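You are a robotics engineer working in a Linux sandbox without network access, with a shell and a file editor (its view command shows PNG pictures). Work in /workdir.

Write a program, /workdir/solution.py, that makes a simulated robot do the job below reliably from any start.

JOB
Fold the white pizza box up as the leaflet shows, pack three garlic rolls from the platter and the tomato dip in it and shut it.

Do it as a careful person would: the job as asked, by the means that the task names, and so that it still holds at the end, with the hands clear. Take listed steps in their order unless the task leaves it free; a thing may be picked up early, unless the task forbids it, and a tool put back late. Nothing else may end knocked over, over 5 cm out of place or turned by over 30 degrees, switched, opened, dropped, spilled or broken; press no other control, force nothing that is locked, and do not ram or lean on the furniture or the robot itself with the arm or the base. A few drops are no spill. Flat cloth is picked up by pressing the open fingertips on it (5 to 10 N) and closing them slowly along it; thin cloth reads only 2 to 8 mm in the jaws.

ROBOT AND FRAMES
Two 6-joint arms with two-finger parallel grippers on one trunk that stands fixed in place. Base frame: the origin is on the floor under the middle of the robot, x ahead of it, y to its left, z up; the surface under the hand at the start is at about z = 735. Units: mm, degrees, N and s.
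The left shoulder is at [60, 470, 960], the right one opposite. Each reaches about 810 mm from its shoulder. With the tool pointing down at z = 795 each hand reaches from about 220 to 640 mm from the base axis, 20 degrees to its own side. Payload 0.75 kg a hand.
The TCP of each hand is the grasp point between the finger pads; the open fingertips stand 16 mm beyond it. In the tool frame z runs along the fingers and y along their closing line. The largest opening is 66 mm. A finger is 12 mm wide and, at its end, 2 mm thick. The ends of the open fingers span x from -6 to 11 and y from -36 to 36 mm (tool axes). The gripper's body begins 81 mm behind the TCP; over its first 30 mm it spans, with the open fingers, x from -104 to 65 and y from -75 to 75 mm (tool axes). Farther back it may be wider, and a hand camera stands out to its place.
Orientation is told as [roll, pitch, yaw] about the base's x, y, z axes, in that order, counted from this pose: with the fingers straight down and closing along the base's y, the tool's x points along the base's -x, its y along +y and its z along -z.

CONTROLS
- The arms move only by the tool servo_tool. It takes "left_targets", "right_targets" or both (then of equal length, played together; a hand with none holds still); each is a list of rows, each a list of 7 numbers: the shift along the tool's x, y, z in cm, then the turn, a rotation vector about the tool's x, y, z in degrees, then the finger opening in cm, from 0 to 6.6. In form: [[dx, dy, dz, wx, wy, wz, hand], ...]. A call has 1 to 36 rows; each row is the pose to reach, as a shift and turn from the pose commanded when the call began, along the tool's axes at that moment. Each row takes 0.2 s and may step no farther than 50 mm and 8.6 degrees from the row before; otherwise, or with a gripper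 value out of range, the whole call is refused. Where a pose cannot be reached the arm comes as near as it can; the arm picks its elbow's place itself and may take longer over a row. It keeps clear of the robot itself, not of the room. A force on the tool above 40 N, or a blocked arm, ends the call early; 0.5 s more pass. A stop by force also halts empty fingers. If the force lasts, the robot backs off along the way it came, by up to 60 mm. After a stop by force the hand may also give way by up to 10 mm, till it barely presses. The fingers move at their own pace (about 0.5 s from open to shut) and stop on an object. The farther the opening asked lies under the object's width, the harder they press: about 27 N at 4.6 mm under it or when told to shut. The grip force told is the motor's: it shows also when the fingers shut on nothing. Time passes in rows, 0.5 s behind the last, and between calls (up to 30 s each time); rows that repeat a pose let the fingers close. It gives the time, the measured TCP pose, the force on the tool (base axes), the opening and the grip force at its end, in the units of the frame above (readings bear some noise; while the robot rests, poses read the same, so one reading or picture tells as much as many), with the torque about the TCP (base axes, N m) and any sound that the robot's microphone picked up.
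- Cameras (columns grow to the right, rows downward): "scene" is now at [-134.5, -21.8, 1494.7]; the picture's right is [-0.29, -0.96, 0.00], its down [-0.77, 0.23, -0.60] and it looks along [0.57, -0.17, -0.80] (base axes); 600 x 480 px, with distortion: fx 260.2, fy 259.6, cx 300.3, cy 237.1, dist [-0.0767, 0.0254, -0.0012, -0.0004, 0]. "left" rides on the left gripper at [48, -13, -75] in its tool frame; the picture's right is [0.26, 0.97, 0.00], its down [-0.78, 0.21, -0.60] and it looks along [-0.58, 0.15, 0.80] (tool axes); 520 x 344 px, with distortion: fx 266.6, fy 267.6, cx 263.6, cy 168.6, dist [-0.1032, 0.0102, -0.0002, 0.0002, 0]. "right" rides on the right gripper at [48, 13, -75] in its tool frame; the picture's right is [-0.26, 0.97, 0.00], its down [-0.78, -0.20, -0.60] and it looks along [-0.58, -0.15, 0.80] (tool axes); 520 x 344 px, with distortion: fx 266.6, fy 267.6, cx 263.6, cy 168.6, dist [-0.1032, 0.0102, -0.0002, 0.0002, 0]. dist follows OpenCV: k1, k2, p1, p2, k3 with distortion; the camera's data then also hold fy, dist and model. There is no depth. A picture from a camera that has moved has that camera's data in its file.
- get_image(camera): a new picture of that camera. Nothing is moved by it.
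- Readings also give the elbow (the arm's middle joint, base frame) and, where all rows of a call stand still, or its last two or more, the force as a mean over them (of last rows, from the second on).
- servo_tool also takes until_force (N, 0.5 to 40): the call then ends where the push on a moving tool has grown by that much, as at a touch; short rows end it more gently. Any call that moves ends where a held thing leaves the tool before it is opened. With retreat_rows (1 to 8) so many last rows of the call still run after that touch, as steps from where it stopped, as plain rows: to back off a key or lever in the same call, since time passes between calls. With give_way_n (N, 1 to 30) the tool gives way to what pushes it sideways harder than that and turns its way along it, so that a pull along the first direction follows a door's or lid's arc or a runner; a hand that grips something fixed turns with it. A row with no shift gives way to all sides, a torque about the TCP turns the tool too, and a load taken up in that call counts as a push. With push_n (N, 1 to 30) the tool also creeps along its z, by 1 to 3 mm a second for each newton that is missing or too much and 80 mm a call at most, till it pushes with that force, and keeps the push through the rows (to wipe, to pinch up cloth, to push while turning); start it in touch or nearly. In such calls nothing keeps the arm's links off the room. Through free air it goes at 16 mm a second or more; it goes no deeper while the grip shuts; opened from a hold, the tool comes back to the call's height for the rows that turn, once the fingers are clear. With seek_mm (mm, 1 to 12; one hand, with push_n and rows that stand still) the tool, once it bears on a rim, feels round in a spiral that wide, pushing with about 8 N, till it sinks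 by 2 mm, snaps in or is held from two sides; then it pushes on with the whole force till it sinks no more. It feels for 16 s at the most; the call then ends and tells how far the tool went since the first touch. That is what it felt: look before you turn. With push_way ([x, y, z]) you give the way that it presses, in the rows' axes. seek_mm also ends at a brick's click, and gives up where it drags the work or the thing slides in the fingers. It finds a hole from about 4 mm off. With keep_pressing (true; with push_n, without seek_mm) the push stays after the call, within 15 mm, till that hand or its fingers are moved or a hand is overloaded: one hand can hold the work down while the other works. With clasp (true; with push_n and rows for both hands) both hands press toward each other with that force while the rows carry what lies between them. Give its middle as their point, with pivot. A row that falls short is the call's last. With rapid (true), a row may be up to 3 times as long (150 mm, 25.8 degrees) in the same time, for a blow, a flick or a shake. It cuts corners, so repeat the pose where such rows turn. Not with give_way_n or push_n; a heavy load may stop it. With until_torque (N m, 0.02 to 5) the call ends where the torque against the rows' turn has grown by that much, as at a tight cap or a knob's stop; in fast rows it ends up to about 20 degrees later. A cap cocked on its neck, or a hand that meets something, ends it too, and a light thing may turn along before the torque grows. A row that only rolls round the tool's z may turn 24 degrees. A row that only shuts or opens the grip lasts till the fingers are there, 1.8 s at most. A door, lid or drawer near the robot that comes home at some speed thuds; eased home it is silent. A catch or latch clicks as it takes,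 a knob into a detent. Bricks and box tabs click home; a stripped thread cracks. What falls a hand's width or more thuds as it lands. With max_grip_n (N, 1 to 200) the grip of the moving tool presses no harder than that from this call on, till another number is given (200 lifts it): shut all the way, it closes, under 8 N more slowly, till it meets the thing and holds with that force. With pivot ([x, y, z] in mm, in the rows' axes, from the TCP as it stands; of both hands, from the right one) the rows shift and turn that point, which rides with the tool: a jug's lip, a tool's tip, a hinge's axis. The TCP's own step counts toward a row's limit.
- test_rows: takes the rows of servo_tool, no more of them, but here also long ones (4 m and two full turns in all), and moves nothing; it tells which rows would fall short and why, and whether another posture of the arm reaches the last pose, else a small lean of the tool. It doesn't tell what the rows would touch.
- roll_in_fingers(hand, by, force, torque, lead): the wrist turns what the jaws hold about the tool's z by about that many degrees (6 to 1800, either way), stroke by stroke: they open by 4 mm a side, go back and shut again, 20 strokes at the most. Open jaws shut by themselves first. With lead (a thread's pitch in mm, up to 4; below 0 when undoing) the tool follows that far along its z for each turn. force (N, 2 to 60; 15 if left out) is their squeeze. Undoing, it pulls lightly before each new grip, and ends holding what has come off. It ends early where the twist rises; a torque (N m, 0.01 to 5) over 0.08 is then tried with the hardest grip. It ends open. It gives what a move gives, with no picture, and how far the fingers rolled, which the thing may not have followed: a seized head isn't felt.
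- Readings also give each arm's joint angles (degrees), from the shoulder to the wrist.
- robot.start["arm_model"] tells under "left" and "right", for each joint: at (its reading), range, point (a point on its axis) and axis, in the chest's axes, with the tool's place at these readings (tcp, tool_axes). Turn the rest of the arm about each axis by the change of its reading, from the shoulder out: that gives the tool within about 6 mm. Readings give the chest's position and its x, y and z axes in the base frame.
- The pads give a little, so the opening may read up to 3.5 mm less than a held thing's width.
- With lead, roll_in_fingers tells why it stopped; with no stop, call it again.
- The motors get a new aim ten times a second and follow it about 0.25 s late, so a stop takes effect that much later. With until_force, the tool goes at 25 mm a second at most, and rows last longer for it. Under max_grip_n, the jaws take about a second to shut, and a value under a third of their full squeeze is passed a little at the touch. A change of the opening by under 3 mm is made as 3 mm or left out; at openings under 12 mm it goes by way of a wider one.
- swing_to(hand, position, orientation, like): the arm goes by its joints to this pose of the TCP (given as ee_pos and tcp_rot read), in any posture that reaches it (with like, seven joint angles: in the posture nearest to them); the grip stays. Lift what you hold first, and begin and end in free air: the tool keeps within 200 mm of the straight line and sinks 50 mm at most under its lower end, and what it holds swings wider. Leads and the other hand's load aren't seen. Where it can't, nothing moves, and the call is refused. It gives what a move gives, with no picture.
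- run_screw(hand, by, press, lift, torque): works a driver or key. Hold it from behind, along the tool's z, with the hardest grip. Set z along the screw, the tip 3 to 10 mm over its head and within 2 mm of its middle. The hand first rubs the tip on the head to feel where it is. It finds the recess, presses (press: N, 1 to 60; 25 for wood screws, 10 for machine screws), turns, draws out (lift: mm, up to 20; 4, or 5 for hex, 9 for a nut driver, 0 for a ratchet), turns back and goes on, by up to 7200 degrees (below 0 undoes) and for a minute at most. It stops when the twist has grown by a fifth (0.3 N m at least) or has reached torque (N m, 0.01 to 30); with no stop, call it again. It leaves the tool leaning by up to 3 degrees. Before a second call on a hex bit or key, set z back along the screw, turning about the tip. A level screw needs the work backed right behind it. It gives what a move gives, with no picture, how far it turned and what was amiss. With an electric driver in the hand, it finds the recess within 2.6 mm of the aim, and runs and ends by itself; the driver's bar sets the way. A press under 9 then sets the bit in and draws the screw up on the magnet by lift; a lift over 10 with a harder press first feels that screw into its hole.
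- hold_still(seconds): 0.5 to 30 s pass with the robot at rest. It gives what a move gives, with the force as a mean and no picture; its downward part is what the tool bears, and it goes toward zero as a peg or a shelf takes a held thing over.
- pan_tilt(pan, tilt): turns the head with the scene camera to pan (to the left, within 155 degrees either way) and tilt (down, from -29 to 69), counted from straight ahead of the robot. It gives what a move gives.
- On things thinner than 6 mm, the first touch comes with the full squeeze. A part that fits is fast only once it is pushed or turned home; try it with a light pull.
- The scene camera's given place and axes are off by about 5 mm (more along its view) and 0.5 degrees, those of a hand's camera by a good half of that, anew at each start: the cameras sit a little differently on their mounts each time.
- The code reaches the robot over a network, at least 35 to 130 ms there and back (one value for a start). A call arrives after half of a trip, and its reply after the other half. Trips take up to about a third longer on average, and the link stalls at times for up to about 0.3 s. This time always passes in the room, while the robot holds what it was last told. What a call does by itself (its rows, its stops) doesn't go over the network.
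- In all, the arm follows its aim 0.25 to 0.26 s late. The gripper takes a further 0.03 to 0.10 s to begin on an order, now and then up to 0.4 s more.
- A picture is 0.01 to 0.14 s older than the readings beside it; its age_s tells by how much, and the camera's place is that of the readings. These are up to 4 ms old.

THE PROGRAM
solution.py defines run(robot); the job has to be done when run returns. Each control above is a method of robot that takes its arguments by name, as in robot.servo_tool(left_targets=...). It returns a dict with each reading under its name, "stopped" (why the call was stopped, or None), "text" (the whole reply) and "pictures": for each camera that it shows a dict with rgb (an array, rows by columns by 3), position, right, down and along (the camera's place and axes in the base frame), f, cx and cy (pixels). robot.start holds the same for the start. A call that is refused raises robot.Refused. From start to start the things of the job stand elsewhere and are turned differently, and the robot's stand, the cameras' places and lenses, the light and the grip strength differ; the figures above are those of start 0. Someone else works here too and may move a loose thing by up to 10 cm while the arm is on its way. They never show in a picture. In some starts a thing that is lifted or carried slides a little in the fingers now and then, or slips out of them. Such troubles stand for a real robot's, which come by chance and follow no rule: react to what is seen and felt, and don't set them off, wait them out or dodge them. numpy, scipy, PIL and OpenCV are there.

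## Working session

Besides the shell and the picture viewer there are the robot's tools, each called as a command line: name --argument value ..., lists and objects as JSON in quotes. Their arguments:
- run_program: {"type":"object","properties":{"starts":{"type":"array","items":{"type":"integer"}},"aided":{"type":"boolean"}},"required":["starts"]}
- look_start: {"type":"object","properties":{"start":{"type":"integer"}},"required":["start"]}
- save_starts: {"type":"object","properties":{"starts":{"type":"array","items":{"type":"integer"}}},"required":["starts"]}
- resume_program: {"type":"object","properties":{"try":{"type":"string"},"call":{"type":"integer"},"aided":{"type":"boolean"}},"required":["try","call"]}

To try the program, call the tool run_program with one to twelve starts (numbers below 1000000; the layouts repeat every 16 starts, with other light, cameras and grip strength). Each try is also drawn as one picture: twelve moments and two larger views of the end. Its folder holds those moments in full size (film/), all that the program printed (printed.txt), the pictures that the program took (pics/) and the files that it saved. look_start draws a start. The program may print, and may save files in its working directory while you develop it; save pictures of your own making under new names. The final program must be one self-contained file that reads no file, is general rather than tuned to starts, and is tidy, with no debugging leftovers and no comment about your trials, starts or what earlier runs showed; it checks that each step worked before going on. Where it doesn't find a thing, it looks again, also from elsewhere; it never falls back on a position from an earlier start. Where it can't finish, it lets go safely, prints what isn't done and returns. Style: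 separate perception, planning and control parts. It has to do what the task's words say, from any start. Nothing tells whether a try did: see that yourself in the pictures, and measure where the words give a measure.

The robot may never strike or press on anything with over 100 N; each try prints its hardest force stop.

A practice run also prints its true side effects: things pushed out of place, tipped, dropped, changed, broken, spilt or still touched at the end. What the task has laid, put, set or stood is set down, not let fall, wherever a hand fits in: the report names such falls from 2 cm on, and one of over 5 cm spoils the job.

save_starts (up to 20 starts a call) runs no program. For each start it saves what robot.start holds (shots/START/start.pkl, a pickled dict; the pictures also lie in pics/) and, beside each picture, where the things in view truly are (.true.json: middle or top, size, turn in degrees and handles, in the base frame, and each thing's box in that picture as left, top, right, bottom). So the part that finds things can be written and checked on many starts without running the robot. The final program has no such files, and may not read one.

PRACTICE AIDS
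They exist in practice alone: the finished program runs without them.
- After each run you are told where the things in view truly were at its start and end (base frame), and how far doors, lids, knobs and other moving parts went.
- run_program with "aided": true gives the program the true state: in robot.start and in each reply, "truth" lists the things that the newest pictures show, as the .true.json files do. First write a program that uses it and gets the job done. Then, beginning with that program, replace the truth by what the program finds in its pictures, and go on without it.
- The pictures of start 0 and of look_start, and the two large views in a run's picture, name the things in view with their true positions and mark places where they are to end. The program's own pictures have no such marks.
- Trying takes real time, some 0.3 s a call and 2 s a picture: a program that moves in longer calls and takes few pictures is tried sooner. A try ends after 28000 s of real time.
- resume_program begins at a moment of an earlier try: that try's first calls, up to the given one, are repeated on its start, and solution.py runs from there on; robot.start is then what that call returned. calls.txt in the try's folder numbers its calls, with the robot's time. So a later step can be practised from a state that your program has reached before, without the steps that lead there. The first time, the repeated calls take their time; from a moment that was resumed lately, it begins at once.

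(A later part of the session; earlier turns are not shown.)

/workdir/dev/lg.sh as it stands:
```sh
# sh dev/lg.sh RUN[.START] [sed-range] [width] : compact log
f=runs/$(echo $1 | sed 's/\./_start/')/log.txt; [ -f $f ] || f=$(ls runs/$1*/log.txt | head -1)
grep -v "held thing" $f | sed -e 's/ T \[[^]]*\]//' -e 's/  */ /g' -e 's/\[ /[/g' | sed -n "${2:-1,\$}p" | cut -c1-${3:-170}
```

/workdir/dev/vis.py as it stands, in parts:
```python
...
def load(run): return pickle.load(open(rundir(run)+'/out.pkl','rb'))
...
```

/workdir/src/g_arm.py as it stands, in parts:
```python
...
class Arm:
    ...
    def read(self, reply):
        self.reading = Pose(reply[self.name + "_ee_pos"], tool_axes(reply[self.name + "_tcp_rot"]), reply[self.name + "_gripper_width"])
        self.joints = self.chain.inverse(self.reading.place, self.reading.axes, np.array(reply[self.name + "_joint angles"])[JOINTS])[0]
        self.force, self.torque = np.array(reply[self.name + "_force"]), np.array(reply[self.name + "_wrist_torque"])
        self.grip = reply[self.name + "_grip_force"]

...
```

```bash
cd /workdir; sh dev/lg.sh 043.13 | sed -n '/^## 5/,$p' | head -120
```

```text
## 5 crease the wings and the flap n=247 t=482
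249 483s inspect fit 138 0.72 d(-3,-4,0) !T=91 !I=89 | (402,181,9) 
252 491s pinch tip [-84 5 22] F [0 0 6] g 2/22 | (401,181,9) 
253 494s carried tip [-84 6 22] F [-2 -1 9] g 2/21 | (396,318,0) 
256 500s inspect fit 130 0.70 d(-4,-3,-0) !T=91 !I=89 | (396,318,0) 
258 504s hover near wing fit 50 0.82 d(-3,-2,-0) | (396,318,0) 
261 509s down tip [-70 -218 3] F [3 -4 25] g 66/0 | (396,318,0) 
262 511s squeeze tip [-71 -218 2] F [-2 0 26] g 61/8 | (394,318,0) 
264 515s lean 12 p26 tip [-74 -218 2] F [-3 2 26] g 51/12 | (393,318,0) Wn=17
265 517s lean 20 p24 tip [-74 -218 2] F [-4 3 28] g 50/12 | (393,318,0) Wn=27
266 519s lean 28 p24 tip [-73 -218 2] F [-5 5 28] g 50/12 | (393,318,0) Wn=36
269 523s set fit 57 0.85 d(-4,-0,-0) | (393,318,0) Wn=12
272 529s down tip [-70 -219 2] F [2 -2 17] g 65/0 | (393,318,0) Wn=12
273 530s squeeze tip [-67 -220 2] F [0 2 22] g 54/12 | (392,318,-1) Wn=12
274 532s lean 18 p27 tip [-67 -220 2] F [-3 3 25] g 52/11 | (392,318,-1) Wn=38
275 534s lean 36 p27 tip [-74 -220 3] F [-7 4 26] g 43/9 | (393,318,-1) Wn=56
276 536s lean 54 p22 tip [-80 -220 4] F [-9 11 32] g 40/14 | (394,319,0) Wn=72
279 542s set fit 59 0.94 d(-4,-1,-0) | (394,319,1) Wn=34
282 547s hover far wing fit 41 0.85 d(-4,-0,-0) | (394,319,1) Wn=34
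285 551s down tip [59 -214 2] F [-1 2 28] g 64/0 | (394,319,1) Wn=34
286 553s squeeze tip [60 -214 2] F [9 -7 25] g 58/8 | (395,319,1) Wn=34
288 557s lean 12 p21 tip [59 -214 2] F [8 -5 26] g 58/12 | (395,319,1) Wf=19 Wn=34
289 559s lean 20 p21 tip [59 -214 2] F [7 -5 25] g 56/12 | (395,319,1) Wf=30 Wn=34
290 562s lean 28 p26 tip [75 -214 3] F [5 -2 20] g 36/0 | (389,322,0) Wf=16 Wn=34
293 566s set fit 42 0.89 d(-3,0,-1) | (387,323,0) Wf=15 Wn=34
296 571s down tip [59 -218 2] F [2 -4 24] g 66/0 | (387,323,0) Wf=15 Wn=34
297 573s squeeze tip [59 -218 2] F [2 -3 26] g 56/12 | (387,323,0) Wf=16 Wn=34
298 575s lean 18 p22 tip [59 -218 2] F [1 -2 28] g 53/11 | (387,323,0) Wf=40 Wn=34
299 577s lean 36 p28 tip [71 -219 3] F [5 -4 18] g 43/7 | (385,325,-1) Wf=57 Wn=34
300 578s lean 54 p31 tip [74 -219 3] F [8 -5 22] g 39/11 | (383,326,-1) Wf=72 Wn=34
303 584s set fit 41 0.91 d(-1,1,-0) | (379,327,-1) Wf=33 Wn=34
306 590s inspect fit 111 0.73 d(-3,0,0) !T=91 !I=89 | (379,327,-1) Wf~33 Wn~34
309 598s hold tip [-21 -276 12] F [0 0 1] g 0/16 | (379,327,-1) Wf=33 Wn=34
313 607s push fit 98 0.66 d(57,-9,4) | (319,336,-5) Wf=32 Wn=34
314 608s press tip [97 -203 10] F [1 0 1] g 31/1 | (319,337,-6) Wf=32 Wn=34
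315 609s press tip [98 -202 7] F [1 1 8] g 31/1 | (318,337,-6) Wf=31 Wn=34
316 610s press tip [98 -202 7] F [1 3 15] g 32/2 | (318,337,-6) Wf=28 Wn=34
317 613s dwell tip [98 -202 7] F [1 2 15] g 32/2 | (318,337,-6) Wf=28 Wn=34
 SHORT 320 ['settle:1184', 'press_over:1429', 'stand_up:1459'] left n: row 2 (row 2: the arm would meet the robot's body; short by 7.0 mm and 0.0 degrees
321 624s push tip [48 -210 25] F [-1 1 1] g 30/0 | (318,337,-6) Wf=29 Wn=34
322 625s press tip [49 -208 16] F [-2 1 2] g 30/0 | (318,337,-6) Wf=29 Wn=34
323 626s press tip [49 -206 9] F [-1 2 1] g 30/0 | (318,337,-6) Wf=29 Wn=34
324 627s press tip [50 -207 6] F [-1 1 1] g 30/0 | (318,337,-6) Wf=29 Wn=34
325 628s press tip [49 -207 4] F [-1 2 3] g 30/0 | (318,337,-6) Wf=29 Wn=34
326 629s press tip [49 -207 4] F [-3 2 8] g 30/0 | (318,337,-6) Wf=29 Wn=34
327 632s dwell tip [50 -207 4] F [-4 1 9] g 30/0 | (318,337,-6) Wf=29 Wn=34
332 643s inspect fit 16 0.13 REJECTED d(58,-10,5) !T=91 !Wf=96 !Wn=96 | (318,337,-6) Wf=29 Wn=34
334 650s inspect fit 8 0.05 REJECTED d(58,-10,5) !T=91 !Wf=96 !Wn=96 | (318,337,-6) Wf=29 Wn=34
336 658s find fit 319 0.74 d(-1,-1,1) !T=91 !I=89 | (318,337,-6) Wf~29 Wn~34
338 661s inspect fit 146 0.80 d(-4,-1,0) !T=91 !Wf=36 | (318,337,-6) Wf=29 Wn=34
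340 669s inspect fit 106 0.75 d(-4,-0,0) !T=91 !I=89 | (318,337,-6) Wf~29 Wn~34
343 677s hold tip [-7 -285 4] F [2 5 9] g 0/17 | (318,336,-6) Wf=29 Wn=34
347 686s push fit 108 0.83 d(7,-1,-2) !I=89 !Wf=36 | (308,337,-4) Wf=143 Wn=34
348 687s press tip [31 -204 17] F [3 -2 4] g 31/2 | (308,337,-4) Wf=153 Wn=34
349 688s press tip [25 -201 9] F [3 0 5] g 31/1 | (308,336,-4) Wf=172 Wn=34
350 689s press tip [25 -201 8] F [1 2 14] g 30/0 | (308,336,-4) Wf=172 Wn=34
351 692s dwell tip [25 -201 8] F [2 2 14] g 30/0 | (308,336,-4) Wf=172 Wn=34
 SHORT 353 ['<genexpr>:1176', 'insist:1176', 'press_over:1427'] left n: row 8 (row 8: the arm would meet the robot's body; short by 21.0 mm and 1.0 degree
 SHORT 354 ['<genexpr>:1176', 'insist:1176', 'press_over:1427'] left n: row 1 (row 1: the arm would meet the robot's body; short by 18.0 mm and 0.0 degree
 SHORT 355 ['<genexpr>:1176', 'insist:1176', 'press_over:1427'] left n: row 1 (row 1: the arm would meet the robot's body; short by 19.0 mm and 0.0 degree
 SHORT 356 ['settle:1184', 'press_over:1429', 'stand_up:1459'] left n: row 1 (row 1: the arm would meet the robot's body; short by 14.0 mm and 0.0 degree
 SHORT 357 ['press_over:1430', 'stand_up:1459', 'fold_wings_and_flap:1470'] left n: row 1 (row 1: the arm would meet the robot's body; short by 6.0 mm and 0.0 degrees
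357 700s push tip [-88 -205 111] F [0 1 0] g 66/0 | (308,336,-4) Wf=99 Wn=34
 SHORT 358 ['press_over:1433', 'stand_up:1459', 'fold_wings_and_flap:1470'] left n: row 1 (row 1: the arm would meet the robot's body; short by 6.0 mm and 1.0 degrees
358 702s press tip [-90 -205 111] F [-1 1 1] g 30/0 | (308,336,-4) Wf=99 Wn=34
359 705s dwell tip [-30 -195 6] F [-2 1 1] g 30/0 | (308,336,-4) Wf=99 Wn=34
 STOP 360 ['<genexpr>:1176', 'insist:1176'] row 7 (left hand): the arm was blocked (arm near the robot's body); t
366 718s inspect fit 134 0.91 d(-4,-2,-0) !T=91 | (308,336,-4) Wf=99 Wn=34
368 724s inspect fit 111 0.76 d(-5,-1,-0) !T=91 !I=89 | (308,336,-4) Wf~99 Wn~34
371 732s hold tip [-6 -282 4] F [1 2 25] g 0/16 | (308,336,-4) Wf=99 Wn=34
 SHORT 373 ['<genexpr>:1176', 'insist:1176', 'press_over:1427'] left n: row 11 (row 11: the arm would meet the robot's body; short by 16.0 mm and 1.0 degr
 SHORT 374 ['<genexpr>:1176', 'insist:1176', 'press_over:1427'] left n: row 1 (row 1: the arm would meet the robot's body; short by 31.0 mm and 1.0 degree
 SHORT 375 ['<genexpr>:1176', 'insist:1176', 'press_over:1427'] left n: row 1 (row 1: the arm would meet the robot's body; short by 31.0 mm and 1.0 degree
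 SHORT 376 ['settle:1184', 'press_over:1429', 'stand_up:1459'] left n: row 1 (row 1: the arm would meet the robot's body; short by 14.0 mm and 0.0 degree
 SHORT 377 ['press_over:1430', 'stand_up:1459', 'fold_wings_and_flap:1470'] left n: row 1 (row 1: the arm would meet the robot's body; short by 10.0 mm and 1.0 degree
377 738s push fit 107 0.78 d(-3,-1,-0) | (308,336,-4) Wf=99 Wn=34
 SHORT 378 ['press_over:1433', 'stand_up:1459', 'fold_wings_and_flap:1470'] left n: row 1 (row 1: the arm would meet the robot's body; short by 8.0 mm and 1.0 degrees
378 740s press tip [-90 -211 109] F [0 1 1] g 42/0 | (308,336,-4) Wf=99 Wn=33
379 743s dwell tip [-36 -200 8] F [-1 2 1] g 30/0 | (308,336,-4) Wf=99 Wn=33
 STOP 380 ['<genexpr>:1176', 'insist:1176'] row 7 (left hand): the arm was blocked (arm near the robot's body); t
386 756s inspect fit 132 0.87 d(-4,-1,-0) !T=91 | (308,336,-4) Wf=99 Wn=33
390 763s FAILED crease the wings and the flap: the near wing and the far wing would not stay up tip [-41 -184 204] F [0 0 -2] g 66/0 | (308,336,-4) F~90 T=80 I~99 Sf=90 E
```

```bash
cd /workdir; cat > dev/calls.py <<'E'
import sys,pickle,glob,numpy as np
r,a,b=sys.argv[1],int(sys.argv[2]),int(sys.argv[3])
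d='runs/'+r.replace('.','_start')
log=pickle.load(open(d+'/out.pkl','rb'))
f=pickle.load(open(d+'/fits.pkl','rb')); n=f['first']
np.set_printoptions(precision=0,suppress=True,linewidth=200)
for name,k,rep,st in log[1:]:
    n+=name!='test_rows'
    if a<=n<=b:
        hands=[h for h in('left','right') if h+'_targets' in k]
        s='%d %s %s '%(n,name[:5],[x.split(':')[0] for x in st[:2]])
        for h in hands:
            s+='%s%d pos%s rot%s F%s g%.0f/%.0f j%s'%(h[0],len(k[h+'_targets']),np.array(rep[h+'_ee_pos']),np.array(rep[h+'_tcp_rot']),np.array(rep[h+'_force']),rep[h+'_gripper_width'],rep[h+'_grip_force'],np.array(rep[h+'_joint angles']) if '-j' in sys.argv else '')
        t=[x for x in rep.get('truth',[]) if x['name']=='white pizza box']
        if t: s+=' box%s'%np.array(t[0]['centre'])
        print(s,(rep.get('stopped') or '')[:80])
E
python3 dev/calls.py 043.13 304 314 -j;python3 dev/calls.py 043.13 340 346 -j; python3 dev/calls.py 043.8 326 353; ls runs/043_start8/ runs/043_start8/film; ls runs/043_start8/pics | tail -12
```

```text
304 servo ['<genexpr>', 'insist'] l3 pos[481.  99. 862.] rot[  2.  -0. -92.] F[-0. -1. -2.] g66/0 j[ 42.  48.   0.  53.  -1.  78. -50.] box[379. 327. 737.] 
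305 servo ['<genexpr>', 'insist'] l13 pos[310. 383. 911.] rot[  2. -11. -73.] F[ 3. -2. -0.] g66/0 j[ 13. -14.   0. 136.  11.  51. -66.] box[379. 327. 737.] 
306 get_i ['view', 'classified']  box[379. 327. 737.] 
307 servo ['press_down', 'stand_up'] r16 pos[398.  50. 842.] rot[45. -7. -7.] F[-2. -4.  2.] g0/17 j[51. 40.  0. 84. 54. 22. 10.] box[379. 327. 737.] 
308 servo ['press_down', 'stand_up'] r12 pos[376.  41. 771.] rot[39. -3. -4.] F[1. 0. 1.] g0/17 j[52. 47.  0. 83. 54. 24.  9.] box[379. 327. 737.] 
309 servo ['press_down', 'stand_up'] r1 pos[363.  39. 762.] rot[39. -0. -3.] F[0. 0. 1.] g0/16 j[52. 48.  0. 84. 56. 25.  8.] box[379. 327. 737.] 
310 get_i ['view', 'classified']  box[379. 327. 737.] 
311 servo ['<genexpr>', 'insist'] l15 pos[470. 120. 804.] rot[-20. -14. -86.] F[ 1. -1.  2.] g66/0 j[ 32.  54.   0.  55.  23.  80. -63.] box[379. 327. 737.] 
312 servo ['settle', 'press_over'] l2 pos[470. 121. 776.] rot[-20. -14. -86.] F[-0. -0.  1.] g66/0 j[ 32.  57.   0.  56.  23.  77. -64.] box[379. 327. 737.] 
313 servo ['press_over', 'stand_up'] l16 pos[399. 121. 770.] rot[  1. -14. -93.] F[0. 0. 2.] g31/0 j[ 42.  37.   0.  95.  17.  40. -64.] box[319. 336. 737.] 
314 servo ['press_over', 'stand_up'] l3 pos[396. 123. 762.] rot[  1. -14. -93.] F[1. 0. 1.] g31/1 j[ 42.  38.   0.  96.  17.  38. -64.] box[319. 337. 736.] 
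340 get_i ['view', 'classified']  box[318. 337. 737.] 
341 servo ['press_down', 'stand_up'] r16 pos[300.  57. 806.] rot[40. -4. -9.] F[-1. -2.  2.] g0/16 j[63. 38.  0. 95. 49. 11. 25.] box[318. 337. 737.] 
342 servo ['press_down', 'stand_up'] r8 pos[290.  41. 756.] rot[37. -3. -8.] F[-1.  0.  0.] g0/17 j[62. 42.  0. 97. 64. 11.  8.] box[318. 337. 737.] 
343 servo ['press_down', 'stand_up'] r1 pos[290.  40. 753.] rot[38. -2. -9.] F[3. 5. 9.] g0/17 j[62. 43.  0. 97. 71. 11.  3.] box[318. 336. 737.] 
344 get_i ['view', 'classified']  box[318. 336. 737.] 
345 servo ['<genexpr>', 'insist'] l15 pos[387. 119. 802.] rot[-20. -14. -91.] F[1. 0. 1.] g66/0 j[ 38.  42.   0.  80.  24.  68. -67.] box[318. 336. 737.] 
346 servo ['settle', 'press_over'] l2 pos[389. 123. 778.] rot[-20. -14. -92.] F[-2.  1.  2.] g66/0 j[ 37.  45.   0.  80.  25.  66. -69.] box[318. 336. 737.] 
326 get_i ['view', 'classified']  box[383. 321. 737.] 
327 servo ['press_down', 'stand_up'] r15 pos[380.  19. 774.] rot[36. -6. -1.] F[-2. -2.  2.] g0/22 j box[383. 321. 737.] 
328 servo ['press_down', 'stand_up'] r5 pos[381.  17. 752.] rot[37. -6. -1.] F[-0. -0. 12.] g0/23 j box[383. 321. 737.] 
329 servo ['press_down', 'stand_up'] r1 pos[381.  16. 752.] rot[37. -6. -2.] F[ 1.  2. 22.] g0/23 j box[383. 321. 737.] 
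330 get_i ['view', 'classified']  box[383. 321. 737.] 
331 servo ['<genexpr>', 'insist'] l14 pos[468. 110. 810.] rot[-21. -14. -88.] F[ 0. -0.  1.] g66/0 j box[383. 321. 737.] 
332 servo ['settle', 'press_over'] l2 pos[466. 112. 776.] rot[-22. -13. -88.] F[-4.  3.  0.] g66/0 j box[383. 321. 737.] 
333 servo ['press_over', 'stand_up'] l16 pos[410. 114. 772.] rot[  0. -14. -94.] F[ 3. -1.  2.] g36/2 j box[382. 321. 737.] 
334 servo ['press_over', 'stand_up'] l3 pos[405. 115. 765.] rot[  0. -14. -94.] F[ 4. -1.  3.] g30/1 j box[382. 321. 737.] 
335 servo ['press_over', 'stand_up'] l2 pos[402. 116. 759.] rot[ -0. -14. -94.] F[ 4. -1.  7.] g30/1 j box[382. 321. 737.] 
336 servo ['press_over', 'stand_up'] l2 pos[402. 116. 758.] rot[  0. -14. -94.] F[ 1.  2. 15.] g29/0 j box[382. 321. 737.] 
337 servo ['press_over', 'stand_up'] l10 pos[402. 116. 758.] rot[  0. -14. -94.] F[ 0.  2. 13.] g30/0 j box[382. 321. 737.] 
338 servo ['<genexpr>', 'insist'] l13 pos[432. 112. 859.] rot[-10. -14. -91.] F[-0. -0. -2.] g66/0 j box[382. 321. 737.] 
339 servo ['<genexpr>', 'insist'] l10 pos[282. 115. 803.] rot[  23.  -12. -100.] F[ 0. -0.  1.] g66/0 j box[382. 321. 737.] 
340 servo ['settle', 'press_over'] l2 pos[281. 120. 778.] rot[ 22. -13. -99.] F[ 2. -1.  1.] g66/0 j box[382. 321. 737.] 
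341 servo ['press_over', 'stand_up'] l16 pos[343. 116. 775.] rot[  1. -15. -93.] F[-4.  2.  3.] g38/1 j box[382. 321. 737.] 
342 servo ['press_over', 'stand_up'] l3 pos[346. 116. 769.] rot[  1. -15. -93.] F[-3.  1.  3.] g31/1 j box[382. 321. 737.] 
343 servo ['press_over', 'stand_up'] l2 pos[348. 116. 763.] rot[  1. -15. -93.] F[-2. -0.  4.] g30/0 j box[382. 321. 737.] 
344 servo ['press_over', 'stand_up'] l2 pos[349. 116. 759.] rot[  1. -15. -93.] F[-3.  2.  7.] g31/1 j box[382. 321. 737.] 
345 servo ['press_over', 'stand_up'] l2 pos[350. 116. 758.] rot[  1. -15. -93.] F[-3.  1. 10.] g31/1 j box[382. 321. 737.] 
346 servo ['press_over', 'stand_up'] l2 pos[350. 116. 758.] rot[  0. -15. -93.] F[-3.  3. 16.] g31/2 j box[382. 321. 737.] 
347 servo ['press_over', 'stand_up'] l10 pos[350. 116. 758.] rot[  0. -15. -93.] F[-3.  3. 17.] g31/2 j box[382. 321. 737.] 
348 servo ['<genexpr>', 'insist'] l13 pos[320. 117. 863.] rot[ 12. -14. -96.] F[-0.  0. -2.] g66/0 j box[382. 321. 737.] 
349 servo ['<genexpr>', 'insist'] r8 pos[377.  17. 861.] rot[37. -6. -1.] F[-0. -1. -1.] g0/24 j box[382. 307. 762.] 
350 servo ['<genexpr>', 'insist'] r12 pos[ 315. -296.  969.] rot[ 4.  1. 34.] F[2. 2. 0.] g66/0 j box[270. -93. 798.] 
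351 servo ['<genexpr>', 'insist'] l12 pos[344. 133. 885.] rot[  0.  27. -38.] F[-3.  3. -0.] g66/0 j box[270. -94. 798.] 
352 get_i ['view', 'classified']  box[270. -94. 798.] 
353 servo ['<genexpr>', 'insist'] l6 pos[357. 155. 922.] rot[  0.  28. -68.] F[ 3. -4. -1.] g66/0 j box[277. -99. 744.] 
runs/043_start8/:
calls.txt
film
film.png
fits.pkl
log.txt
out.pkl
pics
printed.txt
solution.py

runs/043_start8/film:
00_0s.png
01_36s.png
02_61s.png
03_99s.png
04_126s.png
05_181s.png
06_227s.png
07_318s.png
08_402s.png
09_560s.png
10_659s.png
11_715s.png
378_left.json
378_left.png
401_left.json
401_left.png
403_left.json
403_left.png
406_scene.json
406_scene.png
408_left.json
408_left.png
410_left.json
410_left.png
```

```bash
cd /workdir; cat > tmp/d1.py <<'E'
import sys,pickle,glob,numpy as np
exec(''.join(open(f).read() for f in sorted(glob.glob('src/*.py'))))
np.set_printoptions(precision=1,suppress=True,linewidth=200)
d='runs/043_start13'
log=pickle.load(open(d+'/out.pkl','rb')); f=pickle.load(open(d+'/fits.pkl','rb'))
print(f['state'][24:39])
print(log[0][2]['arm_model']['right']['range'])
for n in (306,307,308,309,340,341,342,343):
    s=f['snaps'][n]['arms']['right']
    rep=log[n][2]
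    print(n,'aim',np.array(s[0][0]),'goal',np.array(s[1][0]),np.array(s[1][1])[:,2],'lag',np.array(s[2]),'trim',np.array(s[3]))
    if 'right_ee_pos' in rep: print('   ',rep['right_ee_pos'],rep['right_tcp_rot'],rep['right_joint angles'],rep['time'])
print(log[307][2]['text'][:1500])
for r in log[307][1]['right_targets']: print(np.array(r))
E
python3 tmp/d1.py
```

```text
[ 0.7  0.2 -0.2 -1.7  0.2 -0.6 -0.   1.7  0.8 -1.6 -0.1  1.  -0.1 -0.1 -0. ]
[[-175.0, 175.0], [-104.0, 70.0], [0.0, 0.0], [2.0, 178.0], [-175.0, 175.0], [-105.0, 126.0], [-175.0, 175.0]]
306 aim [ 322.7 -300.4  977.5] goal [ 323.1 -298.2  970.7] [ 0.  0. -1.] lag [ 0.3  0.7 -0.5  0.2 -0.3 -0.3] trim [0. 0. 0. 0. 0. 0.]
307 aim [383.3  40.4 785.6] goal [391.8  54.1 839.4] [ 0.2  0.7 -0.7] lag [ 0.3  0.7 -0.5 -0.2  0.3  0.3] trim [ 0.3  2.5  0.2 -2.5  2.4  2.5]
    [398.3, 50.2, 841.7] [45.1, -7.2, -6.6] [51.4, 40.4, 0.0, 83.7, 54.3, 21.7, 9.6] 594.1
308 aim [354.7  16.1 711.2] goal [373.4  35.1 752. ] [ 0.1  0.6 -0.8] lag [ 0.3  0.7 -0.5 -0.2  0.3  0.3] trim [ 0.3  2.5  0.2 -2.5  2.4  2.5]
    [376.5, 40.8, 770.7] [39.1, -2.9, -3.6] [52.0, 47.2, 0.0, 83.2, 53.6, 23.7, 9.4] 597.2
309 aim [341.3  12.2 704.6] goal [370.   44.  768.5] [ 0.1  0.6 -0.8] lag [ 0.3  0.7 -0.5 -0.2  0.3  0.3] trim [ 0.3  2.5  0.2 -2.5  2.4  2.5]
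    [362.7, 39.1, 761.8] [38.7, -0.1, -3.2] [52.5, 47.6, 0.0, 84.4, 56.3, 25.0, 8.2] 598.1
340 aim [ 318.4 -311.   963.2] goal [ 323.6 -297.9  970.8] [ 0.  0. -1.] lag [ 0.3  0.7 -0.5  0.2 -0.3 -0.3] trim [ 0.3  2.5  0.2 -2.5  2.4  2.5]
341 aim [282.3  40.  754.4] goal [293.6  60.9 804.6] [ 0.2  0.6 -0.8] lag [-0.3  0.7  0.5  0.2 -0.3 -0.3] trim [ 0.   2.5  1.5 -2.5  2.5  1.8]
    [299.8, 57.1, 806.0] [40.5, -4.3, -9.4] [62.6, 37.8, 0.0, 94.9, 49.1, 11.2, 25.0] 673.6
342 aim [272.4   8.7 703.3] goal [288.   45.5 752. ] [ 0.1  0.6 -0.8] lag [-0.3  0.7  0.5  0.2 -0.3 -0.3] trim [ 0.   2.5  1.5 -2.5  2.5  1.8]
    [290.0, 41.4, 755.5] [37.2, -2.9, -8.0] [62.4, 42.5, 0.0, 96.6, 64.3, 10.6, 8.5] 675.9
343 aim [259.5  -5.8 687.5] goal [283.6  45.1 754.2] [ 0.1  0.6 -0.8] lag [-0.3  0.7  0.5  0.2 -0.3 -0.3] trim [ 0.   2.5  1.5 -2.5  2.5  1.8]
    [289.6, 39.5, 753.4] [37.8, -1.7, -8.7] [62.0, 42.7, 0.0, 97.2, 70.9, 11.0, 3.0] 676.7
time: 594.1
left_ee_pos: [309.4, 383.3, 910.7]
left_tcp_rot: [1.9, -11.0, -72.8]
left_force: [2.2, -0.4, -0.2]
left_wrist_torque: [-0.01, -0.04, 0.0]
left_gripper_width: 66.0
left_grip_force: 0.0
left_joint angles: [12.8, -14.4, 0.0, 136.3, 10.9, 51.4, -66.2]
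left_elbow: [43.9, 473.8, 1265.1]
right_ee_pos: [398.3, 50.2, 841.7]
right_tcp_rot: [45.1, -7.2, -6.6]
right_force: [-1.9, -3.7, 2.1]
right_wrist_torque: [-0.01, 0.01, 0.03]
right_gripper_width: 0.0
right_grip_force: 16.6
right_joint angles: [51.4, 40.4, 0.0, 83.7, 54.3, 21.7, 9.6]
right_elbow: [210.0, -282.0, 1150.2]
right joints allow a turn about the tool's z of: [160.0, -180.0]
chest position: [0.1, 0.2, 960.0]
chest axes: [[1.0, 0.0, 0.0], [0.0, 1.0, 0.0], [0.0, 0.0, 1.0]]
head pan, tilt: [9.6, 61.2]
[-2.2  2.5  1.3 -3.1 -1.2  2.5  6.1]
[-3.8  4.6  2.3 -5.7 -2.2  4.7  5.6]
[-5.4  6.6  3.3 -8.4 -3.3  7.   5.1]
[ -6.9   8.7   4.3 -11.   -4.4   9.3   4.6]
[ -8.5  10.7   5.3 -13.7  -5.5  11.5   4.1]
[-10.1  12.7   6.3 -16.3  -6.5  13.8   3.6]
[-11.7  14.7   7.3 -18.9  -7.6  16.    3. ]
[-13.2  16.8   8.3 -21.6  -8.7  18.3   2.5]
[-14.8  18.8   9.3 -24.2  -9.8  20.5   2. ]
[-16.4  20.8  10.3 -26.8 -10.9  22.7   1.5]
[-18.   22.8  11.3 -29.4 -12.   25.    1. ]
[-19.5  24.8  12.2 -32.1 -13.1  27.2   0.5]
[-21.1  26.9  13.2 -34.7 -14.2  29.4   0. ]
[-20.6  26.5  16.2 -33.9 -13.6  29.1   0. ]
[-20.5  26.4  18.6 -33.8 -13.6  29.2   0. ]
[-21.1  26.6  20.3 -34.3 -14.4  29.    0. ]
```

```bash
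cd /workdir; cat >> tmp/d1.py <<'E'
print('----')
last=None
for n in range(200,312):
    rep=log[n][2]
    if 'right_ee_pos' in rep and n in f['snaps']:
        s=f['snaps'][n]['arms']['right']
        line='%s %s aim %s'%(rep['right_ee_pos'],rep['right_tcp_rot'],np.array(s[0][0]))
        if line!=last: print(n,log[n][3][:2],'R' if 'right_targets' in log[n][1] else '',line,rep['right_force'],(rep['stopped'] or '')[:200])
        last=line
E
python3 tmp/d1.py | sed -n '/----/,$p' | cut -c1-330 | tail -42
```

```text
237 ['roll_inner_wall:1535', 'fold_front:1554']  [418.1, 120.4, 756.8] [41.2, -7.6, 2.4] aim [395.9  98.  696.6] [0.7, 1.1, 0.4] 
238 ['roll_inner_wall:1532', 'fold_front:1554']  [418.0, 120.3, 756.7] [41.2, -7.6, 2.4] aim [395.9  98.  696.6] [0.6, 1.2, 0.2] 
239 ['roll_inner_wall:1532', 'fold_front:1554']  [417.9, 120.3, 756.6] [41.2, -7.6, 2.4] aim [395.9  98.  696.6] [0.6, -0.1, -0.3] 
240 ['roll_inner_wall:1532', 'fold_front:1554']  [417.8, 120.3, 756.5] [41.2, -7.6, 2.4] aim [395.9  98.  696.6] [1.3, 0.3, -0.3] 
241 ['roll_inner_wall:1532', 'fold_front:1554']  [417.8, 120.3, 756.4] [41.2, -7.6, 2.4] aim [395.9  98.  696.6] [0.7, 0.6, -0.3] 
242 ['roll_inner_wall:1532', 'fold_front:1554']  [417.7, 120.3, 756.4] [41.2, -7.6, 2.4] aim [395.9  98.  696.6] [0.7, 0.7, 0.6] 
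243 ['roll_inner_wall:1535', 'fold_front:1554']  [417.6, 120.3, 756.3] [41.2, -7.6, 2.4] aim [395.9  98.  696.6] [0.1, 0.8, -0.3] 
245 ['<genexpr>:1176', 'insist:1176']  [417.4, 120.3, 756.2] [41.2, -7.6, 2.5] aim [395.9  98.  696.6] [0.4, 0.8, 0.0] 
246 ['<genexpr>:1176', 'insist:1176'] R [425.6, 128.7, 944.6] [48.5, -12.3, 0.6] aim [418.1 129.6 898. ] [1.3, 0.9, -1.4] 
247 ['<genexpr>:1176', 'insist:1176'] R [316.7, -302.1, 984.8] [6.7, -7.4, 25.6] aim [ 322.7 -300.4  977.5] [1.8, 0.3, 0.7] 
248 ['<genexpr>:1176', 'insist:1176']  [316.2, -302.9, 984.4] [6.6, -7.3, 25.6] aim [ 322.7 -300.4  977.5] [1.9, 1.5, 0.4] 
250 ['carry:1326', 'do_steps:1895']  [315.9, -303.3, 984.3] [6.6, -7.3, 25.6] aim [ 322.7 -300.4  977.5] [1.2, 1.1, -0.3] 
251 ['settle:1184', 'carry:1327']  [315.8, -303.4, 984.2] [6.6, -7.3, 25.6] aim [ 322.7 -300.4  977.5] [2.0, 1.6, 0.3] 
252 ['carry:1328', 'do_steps:1895']  [315.7, -303.8, 984.3] [6.6, -7.2, 25.6] aim [ 322.7 -300.4  977.5] [1.2, 1.2, -0.1] 
253 ['carry:1331', 'do_steps:1895']  [315.6, -304.1, 984.2] [6.6, -7.2, 25.6] aim [ 322.7 -300.4  977.5] [1.3, 1.3, -0.7] 
254 ['<genexpr>:1176', 'insist:1176']  [315.5, -304.2, 984.2] [6.6, -7.2, 25.6] aim [ 322.7 -300.4  977.5] [1.2, 1.1, 0.0] 
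255 ['<genexpr>:1176', 'insist:1176']  [315.5, -304.3, 984.2] [6.6, -7.2, 25.6] aim [ 322.7 -300.4  977.5] [0.8, 0.9, -0.2] 
257 ['ease_up:1411', 'stand_up:1451']  [315.4, -304.5, 984.3] [6.5, -7.2, 25.6] aim [ 322.7 -300.4  977.5] [0.5, 1.3, -0.9] 
259 ['stroke:1356', 'ease_up:1414']  [315.4, -304.6, 984.3] [6.5, -7.2, 25.6] aim [ 322.7 -300.4  977.5] [1.7, 1.4, -0.5] 
261 ['stroke:1360', 'ease_up:1414']  [315.4, -304.7, 984.3] [6.5, -7.2, 25.6] aim [ 322.7 -300.4  977.5] [1.2, 1.0, 0.0] 
262 ['pressing:1371', 'stroke:1383']  [315.4, -304.7, 984.4] [6.5, -7.3, 25.6] aim [ 322.7 -300.4  977.5] [1.2, 0.5, -0.2] 
263 ['pressing:1371', 'stroke:1389']  [315.4, -304.8, 984.4] [6.5, -7.3, 25.6] aim [ 322.7 -300.4  977.5] [0.5, 0.1, -0.6] 
264 ['pressing:1371', 'lift:1377']  [315.3, -304.8, 984.4] [6.5, -7.3, 25.6] aim [ 322.7 -300.4  977.5] [1.4, 0.7, -0.1] 
265 ['pressing:1371', 'lift:1377']  [315.2, -304.9, 984.4] [6.5, -7.3, 25.6] aim [ 322.7 -300.4  977.5] [0.4, 0.7, -0.8] 
267 ['<genexpr>:1176', 'insist:1176']  [315.2, -305.0, 984.4] [6.5, -7.3, 25.6] aim [ 322.7 -300.4  977.5] [-0.1, 0.5, -0.4] 
268 ['<genexpr>:1176', 'insist:1176']  [315.2, -305.0, 984.5] [6.5, -7.3, 25.6] aim [ 322.7 -300.4  977.5] [0.5, 0.6, 0.7] 
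270 ['stroke:1356', 'ease_up:1414']  [315.2, -305.1, 984.5] [6.5, -7.3, 25.6] aim [ 322.7 -300.4  977.5] [0.6, 0.2, -0.3] 
271 ['settle:1184', 'stroke:1357']  [315.2, -305.1, 984.6] [6.5, -7.3, 25.6] aim [ 322.7 -300.4  977.5] [1.1, 0.9, 0.1] 
274 ['pressing:1371', 'lift:1377']  [315.2, -305.2, 984.7] [6.5, -7.3, 25.6] aim [ 322.7 -300.4  977.5] [0.5, 1.1, 0.4] 
277 ['<genexpr>:1176', 'insist:1176']  [315.2, -305.3, 984.7] [6.5, -7.3, 25.6] aim [ 322.7 -300.4  977.5] [0.6, 0.1, -0.5] 
278 ['<genexpr>:1176', 'insist:1176']  [315.2, -305.3, 984.8] [6.5, -7.3, 25.6] aim [ 322.7 -300.4  977.5] [0.8, 0.4, -0.3] 
280 ['<genexpr>:1176', 'insist:1176']  [315.1, -305.3, 984.8] [6.5, -7.3, 25.6] aim [ 322.7 -300.4  977.5] [0.9, 0.0, 0.1] 
281 ['ease_up:1411', 'stand_up:1451']  [315.1, -305.3, 984.8] [6.5, -7.4, 25.6] aim [ 322.7 -300.4  977.5] [0.9, 0.2, 0.0] 
284 ['settle:1184', 'stroke:1357']  [315.1, -305.3, 984.9] [6.5, -7.4, 25.6] aim [ 322.7 -300.4  977.5] [0.9, -0.3, -0.2] 
285 ['stroke:1360', 'ease_up:1414']  [315.0, -305.3, 984.9] [6.5, -7.4, 25.6] aim [ 322.7 -300.4  977.5] [0.1, -0.2, 0.5] 
289 ['pressing:1371', 'lift:1377']  [314.9, -305.3, 985.2] [6.5, -7.4, 25.6] aim [ 322.7 -300.4  977.5] [0.5, -0.2, 1.1] 
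294 ['stroke:1356', 'ease_up:1414']  [314.8, -305.3, 985.3] [6.5, -7.4, 25.6] aim [ 322.7 -300.4  977.5] [-0.3, 0.7, 0.0] 
301 ['<genexpr>:1176', 'insist:1176']  [314.8, -305.3, 985.4] [6.5, -7.4, 25.6] aim [ 322.7 -300.4  977.5] [0.2, -0.4, 0.4] 
307 ['press_down:1224', 'stand_up:1456'] R [398.3, 50.2, 841.7] [45.1, -7.2, -6.6] aim [383.3  40.4 785.6] [-1.9, -3.7, 2.1] 
308 ['press_down:1226', 'stand_up:1456'] R [376.5, 40.8, 770.7] [39.1, -2.9, -3.6] aim [354.7  16.1 711.2] [0.7, 0.3, 0.7] 
309 ['press_down:1227', 'stand_up:1456'] R [362.7, 39.1, 761.8] [38.7, -0.1, -3.2] aim [341.3  12.2 704.6] [0.3, 0.0, 1.0] 
311 ['<genexpr>:1176', 'insist:1176']  [361.3, 39.0, 761.3] [38.7, 0.2, -3.2] aim [341.3  12.2 704.6] [-0.1, 0.7, 2.3] 
```

```bash
cd /workdir; sed -i 's/range(200,312)/range(150,240)/' tmp/d1.py; python3 tmp/d1.py | sed -n '/----/,$p' | cut -c1-420 | awk 'NR>1{k=$0; sub(/.*aim/,"",k); sub(/\].*/,"",k); if (k!=last || $0 ~ /row|stop/) print; last=k}' | tail -22
```

```text
150 ['turn_ear:1488', 'fold_ears:1501']  [449.7, -96.5, 757.8] [1.1, -36.7, 61.5] aim [ 436.2 -109.4  729.6] [0.5, 1.2, 17.5] 
158 ['turn_ear:1488', 'fold_ears:1501']  [449.6, -96.5, 758.2] [1.3, -36.5, 61.3] aim [449.6 -96.5 758.2] [-1.3, -1.8, 4.2] stopped in row 5 (left hand): the held thing left the tool; the commanded pose is now the measured one
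159 ['recover:1158', 'turn_ear:1488'] R [449.8, -96.2, 757.9] [1.1, -36.7, 61.5] aim [ 436.2 -109.4  729.6] [1.6, 2.6, 15.5] 
168 ['turn_ear:1488', 'fold_ears:1501']  [449.9, -96.3, 758.2] [1.2, -36.5, 61.3] aim [449.9 -96.3 758.2] [-1.5, -0.3, 4.0] stopped in row 9 (left hand): the held thing left the tool; the commanded pose is now the measured one
169 ['recover:1158', 'turn_ear:1488'] R [450.3, -96.2, 757.7] [0.9, -36.9, 61.7] aim [ 436.2 -109.4  729.6] [1.0, 0.0, 16.6] 
178 ['turn_ear:1488', 'fold_ears:1501']  [450.0, -96.3, 758.0] [1.1, -36.7, 61.7] aim [450.  -96.3 758. ] [-0.9, -0.4, 3.1] stopped in row 5 (left hand): the held thing left the tool; the commanded pose is now the measured one
179 ['recover:1158', 'turn_ear:1488'] R [450.2, -96.2, 757.7] [0.9, -37.0, 61.6] aim [ 436.2 -109.4  729.6] [1.5, -0.1, 17.0] 
184 ['<genexpr>:1176', 'insist:1176'] R [453.4, -92.8, 859.4] [0.4, -38.2, 62.0] aim [456.6 -90.4 870.8] [0.2, 0.9, -1.2] 
187 ['press_down:1224', 'fold_front:1546'] R [419.8, 127.9, 788.7] [40.1, -7.6, 5.2] aim [414.7 129.7 785.1] [0.4, 0.4, 1.3] 
188 ['press_down:1226', 'fold_front:1546'] R [417.7, 122.1, 755.3] [40.6, -8.2, 3.3] aim [399.3 110.2 717.2] [2.5, 2.9, 14.6] 
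189 ['press_down:1227', 'fold_front:1546'] R [417.9, 121.8, 754.9] [41.1, -7.9, 2.7] aim [389.9  92.8 684. ] [8.1, 13.1, 24.7] 
221 ['roll_inner_wall:1528', 'fold_front:1554']  [416.6, 120.2, 755.6] [40.9, -7.5, 2.7] aim [416.6 120.2 755.6] [-0.3, -1.2, 2.0] stopped in row 1 (left hand): the held thing left the tool; the commanded pose is now the measured one
222 ['recover:1158', 'roll_inner_wall:1528'] R [416.7, 120.5, 755.6] [41.0, -7.6, 2.6] aim [395.9  98.  696.6] [0.6, -0.8, 2.0] stopped in row 1 (left hand): the held thing left the tool; the commanded pose is now the measured one
```

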